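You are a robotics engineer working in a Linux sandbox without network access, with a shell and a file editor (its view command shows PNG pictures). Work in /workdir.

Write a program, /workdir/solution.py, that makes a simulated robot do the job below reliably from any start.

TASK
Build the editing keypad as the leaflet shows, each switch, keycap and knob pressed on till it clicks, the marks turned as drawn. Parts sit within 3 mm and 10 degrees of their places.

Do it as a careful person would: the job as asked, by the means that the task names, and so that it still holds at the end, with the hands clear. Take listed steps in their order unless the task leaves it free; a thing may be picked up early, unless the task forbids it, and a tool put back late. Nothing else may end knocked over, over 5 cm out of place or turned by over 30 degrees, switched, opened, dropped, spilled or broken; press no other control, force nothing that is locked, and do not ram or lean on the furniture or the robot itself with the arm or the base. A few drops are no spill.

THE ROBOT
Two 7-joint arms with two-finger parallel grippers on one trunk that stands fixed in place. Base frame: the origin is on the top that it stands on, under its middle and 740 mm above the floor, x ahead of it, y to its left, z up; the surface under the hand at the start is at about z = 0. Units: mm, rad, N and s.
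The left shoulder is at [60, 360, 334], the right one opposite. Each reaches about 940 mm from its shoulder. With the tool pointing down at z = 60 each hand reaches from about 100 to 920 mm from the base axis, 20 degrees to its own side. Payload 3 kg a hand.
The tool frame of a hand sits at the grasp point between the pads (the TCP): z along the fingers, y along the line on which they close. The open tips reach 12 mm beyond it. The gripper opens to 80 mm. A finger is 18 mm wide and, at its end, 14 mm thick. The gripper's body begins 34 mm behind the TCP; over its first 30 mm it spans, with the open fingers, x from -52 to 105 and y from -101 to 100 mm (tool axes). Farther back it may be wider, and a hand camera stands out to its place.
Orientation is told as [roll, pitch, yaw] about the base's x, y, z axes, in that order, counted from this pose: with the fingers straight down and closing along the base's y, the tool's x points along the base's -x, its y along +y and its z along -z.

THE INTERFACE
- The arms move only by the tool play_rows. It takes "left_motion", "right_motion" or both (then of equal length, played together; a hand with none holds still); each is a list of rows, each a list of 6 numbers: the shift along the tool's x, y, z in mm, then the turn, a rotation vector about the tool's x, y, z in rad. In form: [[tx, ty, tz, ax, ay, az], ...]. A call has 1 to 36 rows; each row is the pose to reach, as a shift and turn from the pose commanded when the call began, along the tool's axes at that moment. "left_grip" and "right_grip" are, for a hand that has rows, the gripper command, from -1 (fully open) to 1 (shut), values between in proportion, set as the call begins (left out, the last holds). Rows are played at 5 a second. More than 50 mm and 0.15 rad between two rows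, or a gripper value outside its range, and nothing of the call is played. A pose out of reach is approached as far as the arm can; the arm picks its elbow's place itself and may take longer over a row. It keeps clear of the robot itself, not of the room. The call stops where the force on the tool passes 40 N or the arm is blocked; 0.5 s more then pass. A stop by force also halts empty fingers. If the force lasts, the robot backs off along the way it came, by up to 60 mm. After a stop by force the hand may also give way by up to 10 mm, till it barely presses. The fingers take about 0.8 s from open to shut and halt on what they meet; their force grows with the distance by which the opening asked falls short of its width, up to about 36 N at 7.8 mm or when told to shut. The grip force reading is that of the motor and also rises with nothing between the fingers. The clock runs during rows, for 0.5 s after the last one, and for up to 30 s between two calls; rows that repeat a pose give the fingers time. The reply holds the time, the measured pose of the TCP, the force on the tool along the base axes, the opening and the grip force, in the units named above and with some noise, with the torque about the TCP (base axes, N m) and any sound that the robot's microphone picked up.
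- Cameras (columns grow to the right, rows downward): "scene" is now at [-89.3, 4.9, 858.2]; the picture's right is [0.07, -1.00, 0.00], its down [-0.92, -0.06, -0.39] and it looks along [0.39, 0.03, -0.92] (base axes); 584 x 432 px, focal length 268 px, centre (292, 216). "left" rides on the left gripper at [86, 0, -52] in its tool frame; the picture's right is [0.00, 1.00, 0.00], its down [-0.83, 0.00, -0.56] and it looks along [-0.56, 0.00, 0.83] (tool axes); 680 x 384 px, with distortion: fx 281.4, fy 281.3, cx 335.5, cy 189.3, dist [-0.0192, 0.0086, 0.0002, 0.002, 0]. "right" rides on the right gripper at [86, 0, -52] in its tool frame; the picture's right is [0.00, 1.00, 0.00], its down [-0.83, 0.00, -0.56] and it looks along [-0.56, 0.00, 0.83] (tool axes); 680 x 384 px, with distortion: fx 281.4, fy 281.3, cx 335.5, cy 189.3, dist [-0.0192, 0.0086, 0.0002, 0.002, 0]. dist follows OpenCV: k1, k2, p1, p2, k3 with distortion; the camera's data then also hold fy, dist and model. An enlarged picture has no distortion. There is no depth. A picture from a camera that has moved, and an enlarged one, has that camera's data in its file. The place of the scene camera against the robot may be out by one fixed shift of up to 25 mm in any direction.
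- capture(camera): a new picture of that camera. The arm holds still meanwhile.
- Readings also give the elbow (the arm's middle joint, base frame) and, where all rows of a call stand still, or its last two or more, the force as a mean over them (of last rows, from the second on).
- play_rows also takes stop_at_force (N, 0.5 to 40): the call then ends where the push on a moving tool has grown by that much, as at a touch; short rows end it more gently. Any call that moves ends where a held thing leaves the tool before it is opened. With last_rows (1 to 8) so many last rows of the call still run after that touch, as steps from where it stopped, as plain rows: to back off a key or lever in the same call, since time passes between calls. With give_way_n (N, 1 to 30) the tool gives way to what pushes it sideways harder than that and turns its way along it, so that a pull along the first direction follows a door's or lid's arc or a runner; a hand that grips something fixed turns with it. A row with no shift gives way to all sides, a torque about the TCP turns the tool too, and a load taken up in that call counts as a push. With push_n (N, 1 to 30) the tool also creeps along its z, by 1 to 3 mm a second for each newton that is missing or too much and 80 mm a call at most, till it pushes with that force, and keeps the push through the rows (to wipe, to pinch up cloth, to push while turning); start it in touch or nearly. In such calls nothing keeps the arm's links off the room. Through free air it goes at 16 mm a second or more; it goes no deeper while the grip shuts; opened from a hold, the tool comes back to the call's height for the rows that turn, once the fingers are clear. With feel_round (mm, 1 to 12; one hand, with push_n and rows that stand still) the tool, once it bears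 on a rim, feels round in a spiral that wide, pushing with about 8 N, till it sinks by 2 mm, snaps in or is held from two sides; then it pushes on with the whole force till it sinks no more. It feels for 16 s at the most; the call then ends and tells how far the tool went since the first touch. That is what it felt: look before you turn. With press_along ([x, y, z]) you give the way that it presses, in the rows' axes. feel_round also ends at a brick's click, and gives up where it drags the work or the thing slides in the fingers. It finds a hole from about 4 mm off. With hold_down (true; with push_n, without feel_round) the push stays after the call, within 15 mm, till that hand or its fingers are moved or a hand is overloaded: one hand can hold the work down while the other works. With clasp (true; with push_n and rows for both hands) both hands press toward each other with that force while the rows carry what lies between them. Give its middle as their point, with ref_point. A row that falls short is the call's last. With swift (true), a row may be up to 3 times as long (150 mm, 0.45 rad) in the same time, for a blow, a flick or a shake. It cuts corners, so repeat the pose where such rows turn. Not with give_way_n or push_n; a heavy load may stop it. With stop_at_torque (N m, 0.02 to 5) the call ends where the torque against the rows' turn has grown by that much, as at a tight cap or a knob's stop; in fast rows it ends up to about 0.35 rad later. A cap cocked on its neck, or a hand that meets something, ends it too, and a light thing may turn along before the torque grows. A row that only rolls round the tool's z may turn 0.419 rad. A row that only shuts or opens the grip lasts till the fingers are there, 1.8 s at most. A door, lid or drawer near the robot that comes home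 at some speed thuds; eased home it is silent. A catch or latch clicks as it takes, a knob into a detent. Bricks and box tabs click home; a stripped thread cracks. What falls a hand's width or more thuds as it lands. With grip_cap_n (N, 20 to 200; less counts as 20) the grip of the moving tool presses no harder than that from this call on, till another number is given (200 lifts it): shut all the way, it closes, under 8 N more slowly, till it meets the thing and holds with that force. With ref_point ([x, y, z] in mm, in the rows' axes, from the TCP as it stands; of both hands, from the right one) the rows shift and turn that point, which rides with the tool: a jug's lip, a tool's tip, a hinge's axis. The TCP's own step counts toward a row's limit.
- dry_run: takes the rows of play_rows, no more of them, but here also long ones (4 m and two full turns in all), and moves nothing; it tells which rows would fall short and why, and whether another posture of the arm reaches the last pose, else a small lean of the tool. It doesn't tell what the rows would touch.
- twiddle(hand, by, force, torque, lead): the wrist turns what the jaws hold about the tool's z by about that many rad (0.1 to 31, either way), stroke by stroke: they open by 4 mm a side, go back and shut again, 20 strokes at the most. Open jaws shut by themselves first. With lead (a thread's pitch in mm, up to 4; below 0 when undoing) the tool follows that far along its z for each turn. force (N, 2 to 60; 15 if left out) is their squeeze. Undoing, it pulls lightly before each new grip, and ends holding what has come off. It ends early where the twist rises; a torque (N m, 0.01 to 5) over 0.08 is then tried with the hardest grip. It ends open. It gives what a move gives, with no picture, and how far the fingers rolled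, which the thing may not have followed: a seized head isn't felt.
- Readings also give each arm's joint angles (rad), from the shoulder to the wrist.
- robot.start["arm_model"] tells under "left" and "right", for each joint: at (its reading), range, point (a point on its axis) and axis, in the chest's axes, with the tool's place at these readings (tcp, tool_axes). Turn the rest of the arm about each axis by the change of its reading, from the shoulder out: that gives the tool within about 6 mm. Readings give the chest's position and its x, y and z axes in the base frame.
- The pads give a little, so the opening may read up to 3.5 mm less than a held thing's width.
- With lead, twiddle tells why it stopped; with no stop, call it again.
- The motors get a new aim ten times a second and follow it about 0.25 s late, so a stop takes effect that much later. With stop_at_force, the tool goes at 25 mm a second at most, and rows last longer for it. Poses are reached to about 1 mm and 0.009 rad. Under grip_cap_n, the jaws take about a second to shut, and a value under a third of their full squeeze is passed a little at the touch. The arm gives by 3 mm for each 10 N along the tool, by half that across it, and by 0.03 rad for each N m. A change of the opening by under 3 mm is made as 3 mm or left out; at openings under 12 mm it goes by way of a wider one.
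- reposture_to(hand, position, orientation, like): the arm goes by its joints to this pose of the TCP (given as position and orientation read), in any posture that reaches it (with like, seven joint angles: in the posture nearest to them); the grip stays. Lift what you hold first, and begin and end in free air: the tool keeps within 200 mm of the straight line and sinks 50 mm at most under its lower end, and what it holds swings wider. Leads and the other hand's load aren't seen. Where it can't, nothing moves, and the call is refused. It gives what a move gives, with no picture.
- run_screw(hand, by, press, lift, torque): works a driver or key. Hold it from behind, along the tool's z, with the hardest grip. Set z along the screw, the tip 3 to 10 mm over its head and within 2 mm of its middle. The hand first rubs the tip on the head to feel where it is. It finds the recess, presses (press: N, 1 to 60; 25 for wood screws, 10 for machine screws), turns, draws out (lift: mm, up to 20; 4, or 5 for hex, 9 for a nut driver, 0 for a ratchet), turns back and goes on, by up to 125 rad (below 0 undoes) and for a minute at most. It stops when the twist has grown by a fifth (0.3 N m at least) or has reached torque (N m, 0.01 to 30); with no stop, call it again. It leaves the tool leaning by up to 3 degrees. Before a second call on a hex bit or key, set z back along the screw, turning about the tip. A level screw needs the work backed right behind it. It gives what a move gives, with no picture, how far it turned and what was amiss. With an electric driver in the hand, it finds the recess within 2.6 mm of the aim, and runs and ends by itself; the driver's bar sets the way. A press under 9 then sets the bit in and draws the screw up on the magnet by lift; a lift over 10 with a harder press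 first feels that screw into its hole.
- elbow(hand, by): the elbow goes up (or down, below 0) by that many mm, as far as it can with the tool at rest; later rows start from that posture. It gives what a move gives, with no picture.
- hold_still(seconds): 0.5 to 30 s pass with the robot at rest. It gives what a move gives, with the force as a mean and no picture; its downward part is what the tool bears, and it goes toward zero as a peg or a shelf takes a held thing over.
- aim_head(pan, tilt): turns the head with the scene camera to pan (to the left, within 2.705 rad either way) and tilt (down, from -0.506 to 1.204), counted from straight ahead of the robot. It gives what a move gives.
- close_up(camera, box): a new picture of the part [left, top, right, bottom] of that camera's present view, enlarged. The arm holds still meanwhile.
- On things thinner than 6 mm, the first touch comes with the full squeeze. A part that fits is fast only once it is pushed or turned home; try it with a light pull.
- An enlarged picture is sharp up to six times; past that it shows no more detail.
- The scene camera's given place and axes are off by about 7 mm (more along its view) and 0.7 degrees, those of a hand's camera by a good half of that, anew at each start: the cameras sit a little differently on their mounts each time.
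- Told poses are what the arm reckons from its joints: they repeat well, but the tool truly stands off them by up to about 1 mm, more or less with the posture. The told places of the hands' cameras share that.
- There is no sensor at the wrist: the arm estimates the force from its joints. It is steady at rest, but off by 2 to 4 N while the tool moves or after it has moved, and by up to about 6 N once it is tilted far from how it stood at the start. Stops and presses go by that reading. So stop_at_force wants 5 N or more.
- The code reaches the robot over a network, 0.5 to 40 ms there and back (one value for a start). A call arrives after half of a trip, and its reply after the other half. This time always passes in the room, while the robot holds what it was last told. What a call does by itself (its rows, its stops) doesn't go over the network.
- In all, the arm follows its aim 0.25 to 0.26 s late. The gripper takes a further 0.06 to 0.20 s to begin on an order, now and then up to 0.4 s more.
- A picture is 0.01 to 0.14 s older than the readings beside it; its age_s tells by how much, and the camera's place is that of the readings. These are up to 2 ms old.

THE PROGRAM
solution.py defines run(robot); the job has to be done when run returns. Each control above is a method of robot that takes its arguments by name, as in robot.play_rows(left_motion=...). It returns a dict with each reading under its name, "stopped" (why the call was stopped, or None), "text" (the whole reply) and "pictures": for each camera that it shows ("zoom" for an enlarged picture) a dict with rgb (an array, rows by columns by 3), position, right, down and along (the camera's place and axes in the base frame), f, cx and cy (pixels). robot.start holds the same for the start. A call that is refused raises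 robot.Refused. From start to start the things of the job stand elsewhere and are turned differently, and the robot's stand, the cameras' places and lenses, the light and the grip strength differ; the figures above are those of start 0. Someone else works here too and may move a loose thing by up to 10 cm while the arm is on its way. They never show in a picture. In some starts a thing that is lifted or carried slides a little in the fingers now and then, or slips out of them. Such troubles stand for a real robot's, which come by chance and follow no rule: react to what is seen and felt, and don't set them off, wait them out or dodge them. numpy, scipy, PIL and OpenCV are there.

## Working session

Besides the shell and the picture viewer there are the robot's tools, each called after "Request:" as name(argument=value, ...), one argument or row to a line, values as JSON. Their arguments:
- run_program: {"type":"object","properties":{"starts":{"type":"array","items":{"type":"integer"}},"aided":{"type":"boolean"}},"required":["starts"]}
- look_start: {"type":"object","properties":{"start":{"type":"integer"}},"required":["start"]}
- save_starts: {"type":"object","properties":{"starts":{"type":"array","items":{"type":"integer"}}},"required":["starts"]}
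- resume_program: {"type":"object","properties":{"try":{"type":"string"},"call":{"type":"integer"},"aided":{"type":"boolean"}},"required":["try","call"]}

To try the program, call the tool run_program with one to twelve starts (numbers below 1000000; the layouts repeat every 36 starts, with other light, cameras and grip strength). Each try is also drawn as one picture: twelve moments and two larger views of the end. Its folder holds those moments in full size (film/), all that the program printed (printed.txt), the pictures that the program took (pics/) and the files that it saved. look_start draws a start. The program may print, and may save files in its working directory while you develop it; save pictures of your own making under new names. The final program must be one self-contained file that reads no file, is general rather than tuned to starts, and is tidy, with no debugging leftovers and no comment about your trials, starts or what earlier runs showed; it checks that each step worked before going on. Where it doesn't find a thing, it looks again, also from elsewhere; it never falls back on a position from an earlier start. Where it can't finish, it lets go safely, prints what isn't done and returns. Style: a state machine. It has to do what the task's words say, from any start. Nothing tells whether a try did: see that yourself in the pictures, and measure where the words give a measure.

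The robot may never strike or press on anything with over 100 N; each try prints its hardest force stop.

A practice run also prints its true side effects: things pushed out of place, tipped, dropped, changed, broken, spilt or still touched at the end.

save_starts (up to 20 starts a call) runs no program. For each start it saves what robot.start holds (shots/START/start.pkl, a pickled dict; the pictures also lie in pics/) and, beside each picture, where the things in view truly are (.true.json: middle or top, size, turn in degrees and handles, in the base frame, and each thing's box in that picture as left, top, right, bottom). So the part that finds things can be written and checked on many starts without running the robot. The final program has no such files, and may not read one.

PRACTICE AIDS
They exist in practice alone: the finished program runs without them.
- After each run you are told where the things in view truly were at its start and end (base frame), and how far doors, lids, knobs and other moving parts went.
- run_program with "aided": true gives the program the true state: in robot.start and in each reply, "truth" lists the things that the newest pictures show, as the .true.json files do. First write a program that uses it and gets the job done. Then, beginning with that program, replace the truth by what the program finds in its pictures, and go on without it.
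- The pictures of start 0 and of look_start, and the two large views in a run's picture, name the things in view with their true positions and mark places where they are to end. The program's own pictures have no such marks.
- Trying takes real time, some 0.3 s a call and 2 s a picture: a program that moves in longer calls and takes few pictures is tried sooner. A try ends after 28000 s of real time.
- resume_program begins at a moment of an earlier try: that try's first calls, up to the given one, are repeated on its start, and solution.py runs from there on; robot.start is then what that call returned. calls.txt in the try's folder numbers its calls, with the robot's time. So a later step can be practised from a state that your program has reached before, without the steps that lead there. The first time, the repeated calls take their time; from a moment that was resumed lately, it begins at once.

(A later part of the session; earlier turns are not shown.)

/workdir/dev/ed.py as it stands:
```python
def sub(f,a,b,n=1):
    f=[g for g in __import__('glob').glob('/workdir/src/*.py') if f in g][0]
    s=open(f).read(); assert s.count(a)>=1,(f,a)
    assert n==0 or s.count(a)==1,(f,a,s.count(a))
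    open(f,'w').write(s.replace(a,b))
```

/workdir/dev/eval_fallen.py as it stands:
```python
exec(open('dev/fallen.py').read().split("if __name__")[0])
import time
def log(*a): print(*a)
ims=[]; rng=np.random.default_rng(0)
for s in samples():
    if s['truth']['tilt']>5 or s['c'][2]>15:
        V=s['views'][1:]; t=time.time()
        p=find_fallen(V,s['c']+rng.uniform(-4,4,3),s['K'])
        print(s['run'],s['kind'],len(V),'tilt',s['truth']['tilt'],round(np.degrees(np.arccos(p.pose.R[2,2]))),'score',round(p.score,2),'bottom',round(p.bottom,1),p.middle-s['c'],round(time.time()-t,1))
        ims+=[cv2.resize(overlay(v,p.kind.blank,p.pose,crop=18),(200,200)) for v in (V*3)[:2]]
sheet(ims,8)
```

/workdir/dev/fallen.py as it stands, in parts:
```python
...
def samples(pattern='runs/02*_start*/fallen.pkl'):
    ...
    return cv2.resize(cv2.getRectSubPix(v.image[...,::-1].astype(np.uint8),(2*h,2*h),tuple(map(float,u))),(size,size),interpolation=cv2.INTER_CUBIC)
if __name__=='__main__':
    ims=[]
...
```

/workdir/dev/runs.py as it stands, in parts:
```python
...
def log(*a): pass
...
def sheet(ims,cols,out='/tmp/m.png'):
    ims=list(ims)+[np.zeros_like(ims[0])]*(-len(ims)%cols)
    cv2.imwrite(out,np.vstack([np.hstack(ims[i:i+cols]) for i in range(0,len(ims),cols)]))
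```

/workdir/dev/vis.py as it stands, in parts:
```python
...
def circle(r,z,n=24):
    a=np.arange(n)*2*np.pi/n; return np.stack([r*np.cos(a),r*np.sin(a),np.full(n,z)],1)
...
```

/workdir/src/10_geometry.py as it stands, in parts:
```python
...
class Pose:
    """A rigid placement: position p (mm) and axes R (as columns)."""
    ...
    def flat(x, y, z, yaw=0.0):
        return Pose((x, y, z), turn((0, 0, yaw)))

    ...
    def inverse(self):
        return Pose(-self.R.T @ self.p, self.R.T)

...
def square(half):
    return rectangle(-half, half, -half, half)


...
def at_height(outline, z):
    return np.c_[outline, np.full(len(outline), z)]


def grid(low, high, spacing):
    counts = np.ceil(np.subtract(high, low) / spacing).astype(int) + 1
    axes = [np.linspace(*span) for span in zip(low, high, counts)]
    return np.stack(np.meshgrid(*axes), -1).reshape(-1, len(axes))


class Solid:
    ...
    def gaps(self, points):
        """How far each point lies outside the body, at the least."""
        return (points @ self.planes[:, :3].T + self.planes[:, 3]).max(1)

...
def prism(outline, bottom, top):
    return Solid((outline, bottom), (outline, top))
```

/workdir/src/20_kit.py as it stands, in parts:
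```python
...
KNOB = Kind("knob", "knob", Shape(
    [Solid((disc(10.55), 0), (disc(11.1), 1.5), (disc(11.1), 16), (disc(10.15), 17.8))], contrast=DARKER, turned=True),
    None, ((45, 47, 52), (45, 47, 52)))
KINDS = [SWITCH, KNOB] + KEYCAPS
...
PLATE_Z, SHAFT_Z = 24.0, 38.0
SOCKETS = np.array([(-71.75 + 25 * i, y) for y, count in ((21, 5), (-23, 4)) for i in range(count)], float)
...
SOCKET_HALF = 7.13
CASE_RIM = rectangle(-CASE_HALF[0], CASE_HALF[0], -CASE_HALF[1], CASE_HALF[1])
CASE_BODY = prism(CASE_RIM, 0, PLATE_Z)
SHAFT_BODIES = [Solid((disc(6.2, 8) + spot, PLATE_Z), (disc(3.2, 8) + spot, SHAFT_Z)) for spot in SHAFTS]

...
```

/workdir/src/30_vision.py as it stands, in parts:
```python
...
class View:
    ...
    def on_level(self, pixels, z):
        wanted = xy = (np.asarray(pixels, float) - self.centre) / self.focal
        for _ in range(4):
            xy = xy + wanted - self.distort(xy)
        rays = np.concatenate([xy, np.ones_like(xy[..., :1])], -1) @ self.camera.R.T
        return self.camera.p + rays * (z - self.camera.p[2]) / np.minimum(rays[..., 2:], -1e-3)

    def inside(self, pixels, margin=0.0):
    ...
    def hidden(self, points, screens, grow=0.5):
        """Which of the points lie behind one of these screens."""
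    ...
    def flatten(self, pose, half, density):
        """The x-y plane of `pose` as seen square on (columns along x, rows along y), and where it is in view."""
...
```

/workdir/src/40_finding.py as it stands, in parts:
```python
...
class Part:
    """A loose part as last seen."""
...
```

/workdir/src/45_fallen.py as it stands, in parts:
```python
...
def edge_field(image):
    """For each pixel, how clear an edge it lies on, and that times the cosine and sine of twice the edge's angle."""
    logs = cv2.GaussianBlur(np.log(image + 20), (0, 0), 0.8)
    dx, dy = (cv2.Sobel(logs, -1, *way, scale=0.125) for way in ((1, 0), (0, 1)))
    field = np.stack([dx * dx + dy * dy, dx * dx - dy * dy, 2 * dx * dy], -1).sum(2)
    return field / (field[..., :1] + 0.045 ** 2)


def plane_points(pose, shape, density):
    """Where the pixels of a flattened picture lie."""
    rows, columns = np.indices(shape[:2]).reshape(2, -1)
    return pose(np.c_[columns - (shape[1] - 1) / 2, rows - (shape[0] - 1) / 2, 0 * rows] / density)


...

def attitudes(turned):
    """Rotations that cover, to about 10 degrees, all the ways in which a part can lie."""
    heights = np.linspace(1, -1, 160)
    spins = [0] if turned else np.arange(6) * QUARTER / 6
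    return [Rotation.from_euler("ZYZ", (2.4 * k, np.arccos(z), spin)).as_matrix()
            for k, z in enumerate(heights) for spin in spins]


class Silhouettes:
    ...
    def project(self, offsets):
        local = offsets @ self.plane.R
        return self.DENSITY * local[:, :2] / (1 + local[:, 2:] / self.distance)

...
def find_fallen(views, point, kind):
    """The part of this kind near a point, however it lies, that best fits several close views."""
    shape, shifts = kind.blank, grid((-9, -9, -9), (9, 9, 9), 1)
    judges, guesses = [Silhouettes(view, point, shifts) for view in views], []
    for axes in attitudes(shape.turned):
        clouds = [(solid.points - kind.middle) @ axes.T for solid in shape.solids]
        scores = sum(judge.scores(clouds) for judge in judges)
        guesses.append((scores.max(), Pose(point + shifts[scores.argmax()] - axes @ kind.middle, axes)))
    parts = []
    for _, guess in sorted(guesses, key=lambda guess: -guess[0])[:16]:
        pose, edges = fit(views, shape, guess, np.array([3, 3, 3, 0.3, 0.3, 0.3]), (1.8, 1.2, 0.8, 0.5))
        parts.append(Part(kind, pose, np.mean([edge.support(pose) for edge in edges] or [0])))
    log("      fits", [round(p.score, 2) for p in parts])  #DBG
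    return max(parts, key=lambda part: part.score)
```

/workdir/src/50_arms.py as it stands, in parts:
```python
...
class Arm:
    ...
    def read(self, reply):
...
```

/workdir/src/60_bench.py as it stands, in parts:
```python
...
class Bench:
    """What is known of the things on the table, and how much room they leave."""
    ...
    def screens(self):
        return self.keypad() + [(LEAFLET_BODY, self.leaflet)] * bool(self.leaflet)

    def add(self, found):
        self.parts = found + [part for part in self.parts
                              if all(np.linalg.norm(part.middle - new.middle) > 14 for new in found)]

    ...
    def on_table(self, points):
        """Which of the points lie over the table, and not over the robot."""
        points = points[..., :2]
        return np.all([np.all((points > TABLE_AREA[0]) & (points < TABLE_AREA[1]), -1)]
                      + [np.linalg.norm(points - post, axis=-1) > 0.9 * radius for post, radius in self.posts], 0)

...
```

```bash
cd /workdir && python - <<'E'
import sys,re; sys.path.insert(0,'dev')
from ed import sub
s=open('src/45_fallen.py').read()
a=s.index('def plane_points'); b=s.index('def attitudes')
s=s[:a]+'''class Oddness:
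    """Where a view shows edges of all directions close together that none of the known (solid, pose) pairs,
    grown by `slack` mm, accounts for."""

    DENSITY = 1.2

    def __init__(self, view, centre, half, known, slack):
        self.view, self.centre = view, centre
        image, seen = view.flatten(Pose(centre), half, self.DENSITY)
        self.middle = (np.array(seen.shape) - 1) / 2
        y, x = (np.indices(seen.shape).reshape(2, -1) - self.middle[:, None]) / self.DENSITY
        covered = view.hidden(view.along_rays(centre + np.c_[x, y, 0 * x], 0), known + view.screens, slack)
        field = edge_field(image) * (seen & ~covered.reshape(seen.shape))[..., None]
        field = cv2.GaussianBlur(field, (0, 0), 7 * self.DENSITY, borderType=cv2.BORDER_CONSTANT)
        self.map = field[..., 0] - np.hypot(field[..., 1], field[..., 2])

    def at(self, points):
        offsets = (self.view.along_rays(points, self.centre[2]) - self.centre)[:, 1::-1]
        return ndimage.map_coordinates(self.map, (offsets * self.DENSITY + self.middle).T, order=1)


'''+s[b:]
s=s.replace('''    log("      fits", [round(p.score, 2) for p in parts])  #DBG\n''','')
open('src/45_fallen.py','w').write(s)
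sub('30_','''        rays = np.concatenate([xy, np.ones_like(xy[..., :1])], -1) @ self.camera.R.T
        return self.camera.p + rays * (z - self.camera.p[2]) / np.minimum(rays[..., 2:], -1e-3)
''','''        return self.along_rays(self.camera(np.concatenate([xy, np.ones_like(xy[..., :1])], -1)), z)

    def along_rays(self, points, z):
        """The points moved along the lines of sight to this height."""
        rays = points - self.camera.p
        return self.camera.p + rays * (z - self.camera.p[2]) / np.minimum(rays[..., 2:], -1e-3)
''')
sub('20_','''SHAFT_BODIES = [''','''# What gives the bare case its corners in a picture: the ends of its rim, and its sockets.
CASE_DETAILS = ([prism(square(1) + corner, 0, PLATE_Z) for corner in CASE_RIM]
                + [prism(square(SOCKET_HALF) + spot, PLATE_Z - 0.5, PLATE_Z) for spot in SOCKETS])
SHAFT_BODIES = [''')
sub('60_','''    def add(self, found):''','''    def oddness(self, view, centre, half, slack):
        known = self.screens()[1:] + [(detail, self.case) for detail in CASE_DETAILS]
        return Oddness(view, centre, half, known + [(part.kind.body, part.pose) for part in self.parts], slack)

    def suspects(self, view, centre, half, slack=2.0):
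        """(strength, point) wherever the view shows what may be an unknown part, on the table or on the case."""
        points = at_height(grid(centre[:2] - half, centre[:2] + half, 4), 8)
        points = points[self.on_table(points)]
        points[CASE_BODY.gaps(self.case.inverse()(points)) < 0, 2] += PLATE_Z + 2
        points = points[~view.hidden(points, [(CASE_BODY, self.case)])]
        strengths, found = self.oddness(view, np.r_[centre[:2], 8], np.add(half, 25), slack).at(points), []
        while len(points) and strengths.max() > 0.03:
            found.append((strengths.max(), points[strengths.argmax()]))
            strengths[np.linalg.norm(points - found[-1][1], axis=1) < 25] = 0
        return found

    def add(self, found):''')
E
cat > dev/eval_odd.py <<'E'
exec(open('dev/fallen.py').read().split("if __name__")[0])
import time
def bench_of(s):
    b=Bench([np.array([60,360.]),np.array([60,-360.])]); b.case=Pose.flat(*s['case'][0],s['case'][1])
    for sl,f in zip(b.slots,s['filled']): sl.filled=f
    b.parts=[Part(([k for k in KINDS if k.name==n]+[KNOB])[0],Pose(p,R),1) for n,p,R in s['parts']]
    return b
if __name__=='__main__':
  ims=[]
  for s in samples():
    b=bench_of(s); v=s['views'][0]; t=time.time()
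    F=b.suspects(v,s['where'],140)
    d=[np.linalg.norm(p-s['c']) for _,p in F]
    print(s['run'][4:],s['kind'][:6],s['truth']['tilt'],' '.join(f"{'*' if e<12 else ''}{a:.2f}" for (a,p),e in list(zip(F,d))[:7]),len(F),round(min(d+[99]),1),round(time.time()-t,1))
    im=v.image[...,::-1].astype(np.uint8).copy()
    for a,p in F: u=tuple(map(int,v.project(p))); cv2.circle(im,u,20,(0,0,255),1); cv2.putText(im,f'{a:.2f}',u,0,.6,(0,255,255),2)
    ims.append(cv2.resize(im,(510,288)))
  sheet(ims[::2],3)
E
python dev/eval_odd.py
```

```text
start10 switch 0 *0.64 0.31 0.29 0.27 0.27 0.26 0.23 43 4.6 0.2
start10 switch 0 *0.71 0.40 0.34 0.30 0.28 0.25 0.24 37 1.1 0.1
start11 switch 0 *0.70 0.41 0.34 0.18 0.16 0.15 0.14 77 2.5 0.2
start11 switch 0 *0.72 0.49 0.40 0.38 0.32 0.26 0.21 76 2.3 0.1
start11 switch 0 *0.66 0.52 0.40 0.37 0.33 0.28 0.24 66 3.9 0.1
start11 switch 0 *0.72 0.33 0.31 0.24 0.24 0.16 0.16 76 0.4 0.1
start14 switch 0 0.55 *0.55 0.54 0.38 0.35 0.33 0.30 48 1.9 0.2
start14 switch 0 *0.67 0.36 0.26 0.23 0.21 0.16 0.16 49 3.4 0.1
start14 switch 0 *0.71 0.48 0.33 0.24 0.24 0.23 0.16 35 4.9 0.1
start14 white  180 0.70 0.64 *0.61 0.30 0.27 0.20 0.15 48 4.0 0.1
start4 switch 0 *0.67 0.29 0.23 0.18 0.16 0.15 0.15 32 2.4 0.1
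start4 switch 100 *0.57 0.28 0.24 0.15 0.13 0.11 0.10 28 9.6 0.1
start4 switch 100 0.46 0.34 0.26 0.21 0.20 0.20 0.13 33 12.3 0.1
start4 switch 77 *0.62 0.20 0.18 0.14 0.12 0.12 0.12 24 6.3 0.1
start6 switch 77 *0.69 0.32 0.29 0.27 0.21 0.18 0.18 78 3.9 0.1
start8 switch 77 *0.58 0.29 0.28 0.26 0.22 0.18 0.15 66 8.9 0.2
start8 yellow 106 *0.62 0.44 0.30 0.29 0.23 0.19 0.18 73 8.6 0.3
start8 switch 100 0.32 0.31 0.31 *0.30 0.23 0.22 0.22 76 9.3 0.2
start8 switch 0 *0.70 0.25 0.20 0.18 0.17 0.17 0.15 71 1.4 0.1
start9 switch 77 0.47 *0.38 0.30 0.28 0.25 0.22 0.20 73 7.2 0.1
start9 switch 0 *0.65 0.30 0.29 0.28 0.20 0.19 0.19 68 0.8 0.1
start9 switch 0 0.44 0.38 0.31 0.29 0.28 0.25 0.20 83 7.8 0.1
start9 switch 100 *0.42 0.37 0.35 0.26 0.21 0.21 0.20 77 10.4 0.1
start9 switch 0 *0.72 0.26 0.21 0.20 0.19 0.19 0.17 79 6.5 0.1
```

View /tmp/m.png

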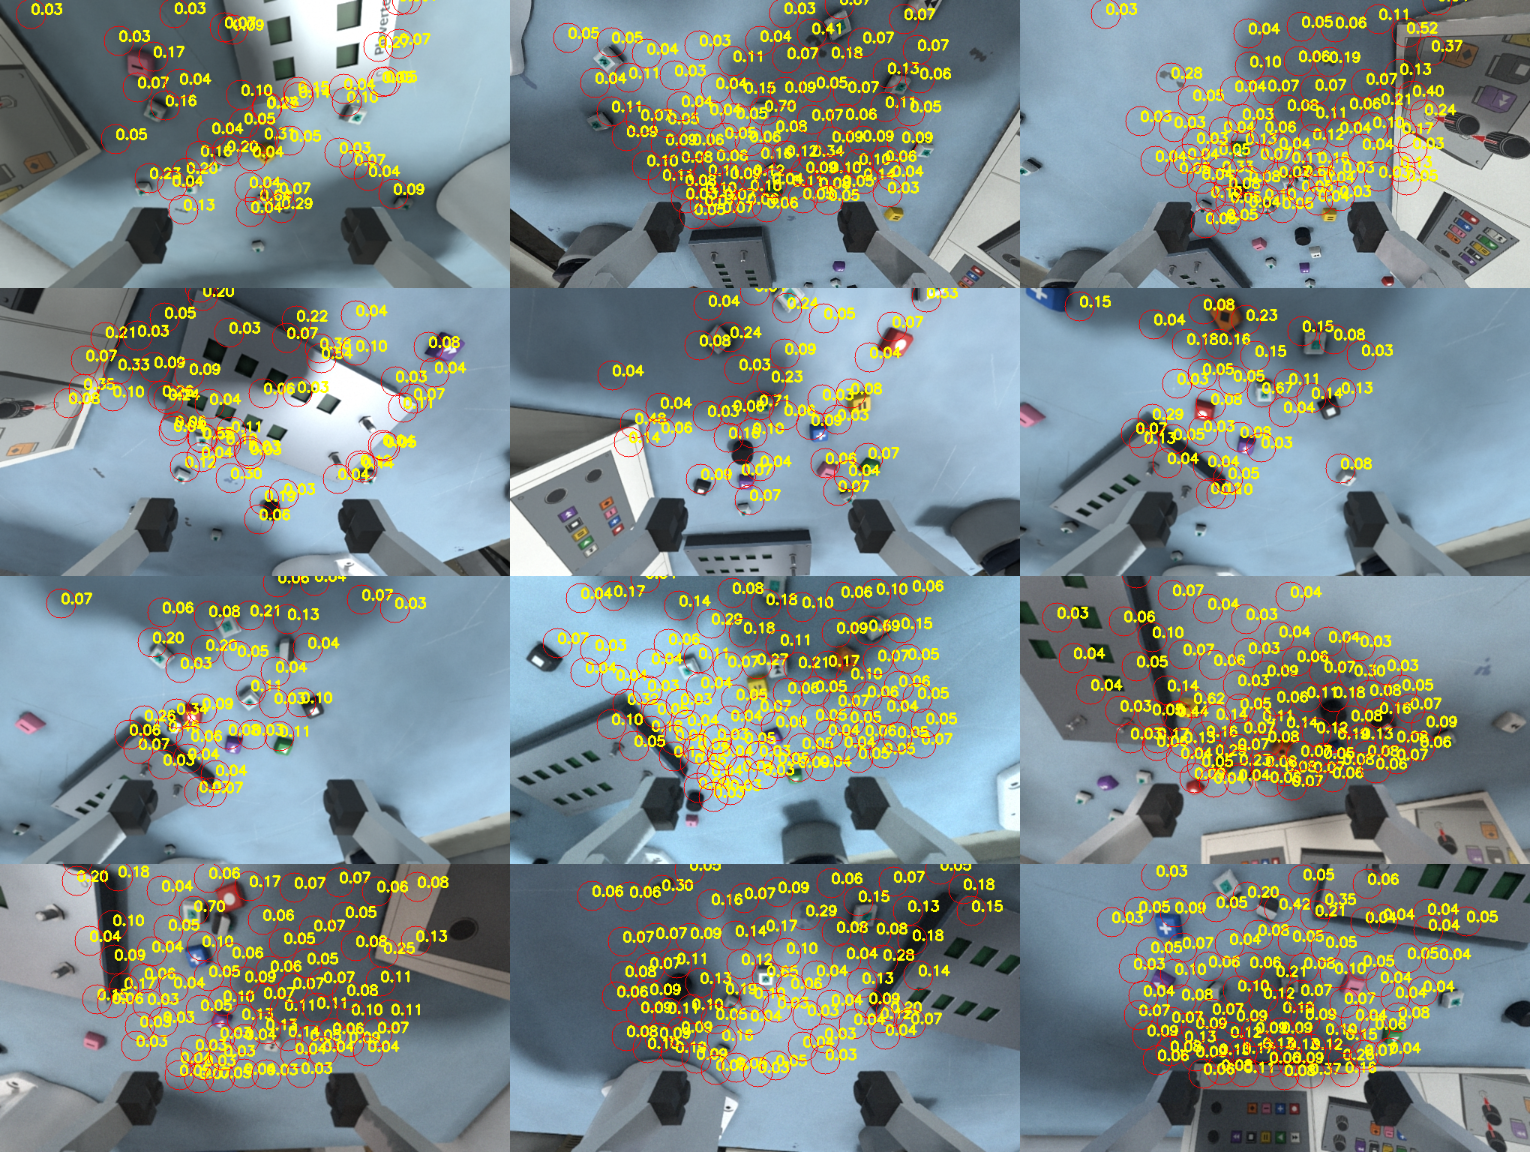

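```bash
cd /workdir && python - <<'E'
import sys,re; sys.path.insert(0,'dev')
from ed import sub
sub('45_','''def edge_field(image):
    """For each pixel, how clear an edge it lies on, and that times the cosine and sine of twice the edge's angle."""''','''def edge_field(image, faint):
    """For each pixel, how clear an edge it lies on, and that times the cosine and sine of twice the edge's angle.
    Edges with the slope `faint` count half."""''')
sub('45_','0.045 ** 2','faint ** 2')
sub('45_','edge_field(image)[..., 1:]','edge_field(image, 0.045)[..., 1:]')
sub('45_','edge_field(image) * (','edge_field(image, FAINT) * (')
sub('20_','''the ends of its rim, and its sockets.
CASE_DETAILS = ([prism(square(1) + corner, 0, PLATE_Z) for corner in CASE_RIM]
''','''its walls and its sockets.
CASE_WALLS = [prism(np.vstack([square(0.2) + CASE_RIM[k], square(0.2) + CASE_RIM[k - 1]]), 0, PLATE_Z) for k in range(4)]
CASE_DETAILS = ([]
''')
sub('60_','''        known = self.screens()[1:] + [(detail, self.case) for detail in CASE_DETAILS]
''','''        eye = self.case.inverse()(view.camera.p)
        walls = [wall for wall in CASE_WALLS if (eye - wall.middle)[:2] @ wall.middle[:2] > 0]
        known = self.screens()[1:] + [(detail, self.case) for detail in walls + CASE_DETAILS]
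''')
E
cat > /tmp/k.py <<'E'
exec(open('dev/eval_odd.py').read().split("if __name__")[0])
S=samples()
for s in S:
    s['b']=b=bench_of(s)
    l=[x for x in open(f"runs/{s['run']}/log.txt") if 'leaflet' in x][0].split('leaflet')[1]; n=[float(v) for v in re.findall(r'-?\d+\.?\d*',l)]
    b.leaflet=Pose.flat(*n[:3],np.radians(n[3]))
for FAINT in (0.045,0.1,0.15,0.25):
  for slack in (2,3):
    R=[];A=[];B=[]
    for s in S:
        F=s['b'].suspects(s['views'][0],s['where'],140,slack); d=[np.linalg.norm(p-s['c']) for _,p in F]
        k=[i for i,e in enumerate(d) if e<16]; R.append(k[0] if k else 99); A.append(F[k[0]][0] if k else 0); B.append(max([a for (a,p),e in zip(F,d) if e>30]+[0]))
    print(FAINT,slack,R,np.percentile(A,[0,10,50]),np.percentile(B,[50,90,100]))
E
python /tmp/k.py
```

```text
Traceback (most recent call last):
  File "/tmp/k.py", line 1, in <module>
    exec(open('dev/eval_odd.py').read().split("if __name__")[0])
    ~~~~^^^^^^^^^^^^^^^^^^^^^^^^^^^^^^^^^^^^^^^^^^^^^^^^^^^^^^^^
  File "<string>", line 1
    exec(open('dev/fallen.py').read().split("
                                            ^
SyntaxError: unterminated string literal (detected at line 1)
```

```bash
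cd /workdir && python - <<'E'
s=open('dev/fallen.py').read().split("if __name__")[0]
s+='''def bench_of(s):
    b=Bench([np.array([60,360.]),np.array([60,-360.])]); b.case=Pose.flat(*s['case'][0],s['case'][1])
    for sl,f in zip(b.slots,s['filled']): sl.filled=f
    b.parts=[Part(([k for k in KINDS if k.name==n]+[KNOB])[0],Pose(p,R),1) for n,p,R in s['parts']]
    l=[x for x in open(f"runs/{s['run']}/log.txt") if 'leaflet' in x][0].split('leaflet')[1]; n=[float(v) for v in re.findall(r'-?\\d+\\.?\\d*',l)]
    b.leaflet=Pose.flat(*n[:3],np.radians(n[3]))
    return b
'''
open('dev/fallen.py','w').write(s)
E
sed -i '1s/.*/exec(open("dev\/fallen.py").read())/' dev/eval_fallen.py; rm dev/eval_odd.py
cat > /tmp/k.py <<'E'
exec(open('dev/fallen.py').read())
S=samples()
for s in S: s['b']=bench_of(s)
for FAINT in (0.045,0.1,0.15,0.25):
  for slack in (2,3):
    R=[];A=[];B=[]
    for s in S:
        F=s['b'].suspects(s['views'][0],s['where'],140,slack); d=[np.linalg.norm(p-s['c']) for _,p in F]
        k=[i for i,e in enumerate(d) if e<16]; R.append(k[0] if k else 99); A.append(F[k[0]][0] if k else 0); B.append(max([a for (a,p),e in zip(F,d) if e>30]+[0]))
    print(FAINT,slack,R,np.percentile(A,[0,10,50]),np.percentile(B,[50,90,100]))
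E
python /tmp/k.py
```

```text
0.045 2 [0, 0, 0, 0, 0, 0, 1, 0, 0, 2, 0, 0, 0, 0, 0, 0, 0, 0, 0, 0, 0, 11, 0, 0] [0.14 0.36 0.65] [0.29 0.4  0.7 ]
0.045 3 [0, 0, 0, 0, 0, 0, 1, 0, 0, 2, 0, 0, 0, 0, 0, 0, 0, 0, 0, 0, 0, 99, 0, 0] [0.   0.32 0.64] [0.28 0.39 0.7 ]
0.1 2 [0, 0, 0, 0, 0, 0, 0, 0, 0, 1, 0, 0, 0, 0, 0, 0, 0, 0, 0, 0, 0, 2, 0, 0] [0.11 0.25 0.44] [0.14 0.24 0.47]
0.1 3 [0, 0, 0, 0, 0, 0, 0, 0, 0, 1, 0, 0, 0, 0, 0, 0, 0, 0, 0, 0, 0, 99, 0, 0] [0.   0.22 0.44] [0.12 0.24 0.47]
0.15 2 [0, 0, 0, 0, 0, 0, 0, 0, 0, 0, 0, 0, 0, 0, 0, 0, 0, 0, 0, 0, 0, 2, 0, 0] [0.08 0.19 0.33] [0.1  0.18 0.33]
0.15 3 [0, 0, 0, 0, 0, 0, 0, 0, 0, 0, 0, 0, 0, 0, 0, 0, 0, 0, 0, 0, 0, 99, 0, 0] [0.   0.17 0.33] [0.08 0.17 0.33]
0.25 2 [0, 0, 0, 0, 0, 0, 0, 0, 0, 0, 0, 0, 0, 0, 0, 0, 0, 0, 0, 0, 0, 0, 0, 0] [0.05 0.11 0.19] [0.05 0.11 0.2 ]
0.25 3 [0, 0, 0, 0, 0, 0, 0, 0, 0, 0, 0, 0, 0, 0, 0, 0, 0, 0, 0, 0, 0, 99, 0, 0] [0.   0.11 0.19] [0.04 0.11 0.2 ]
```

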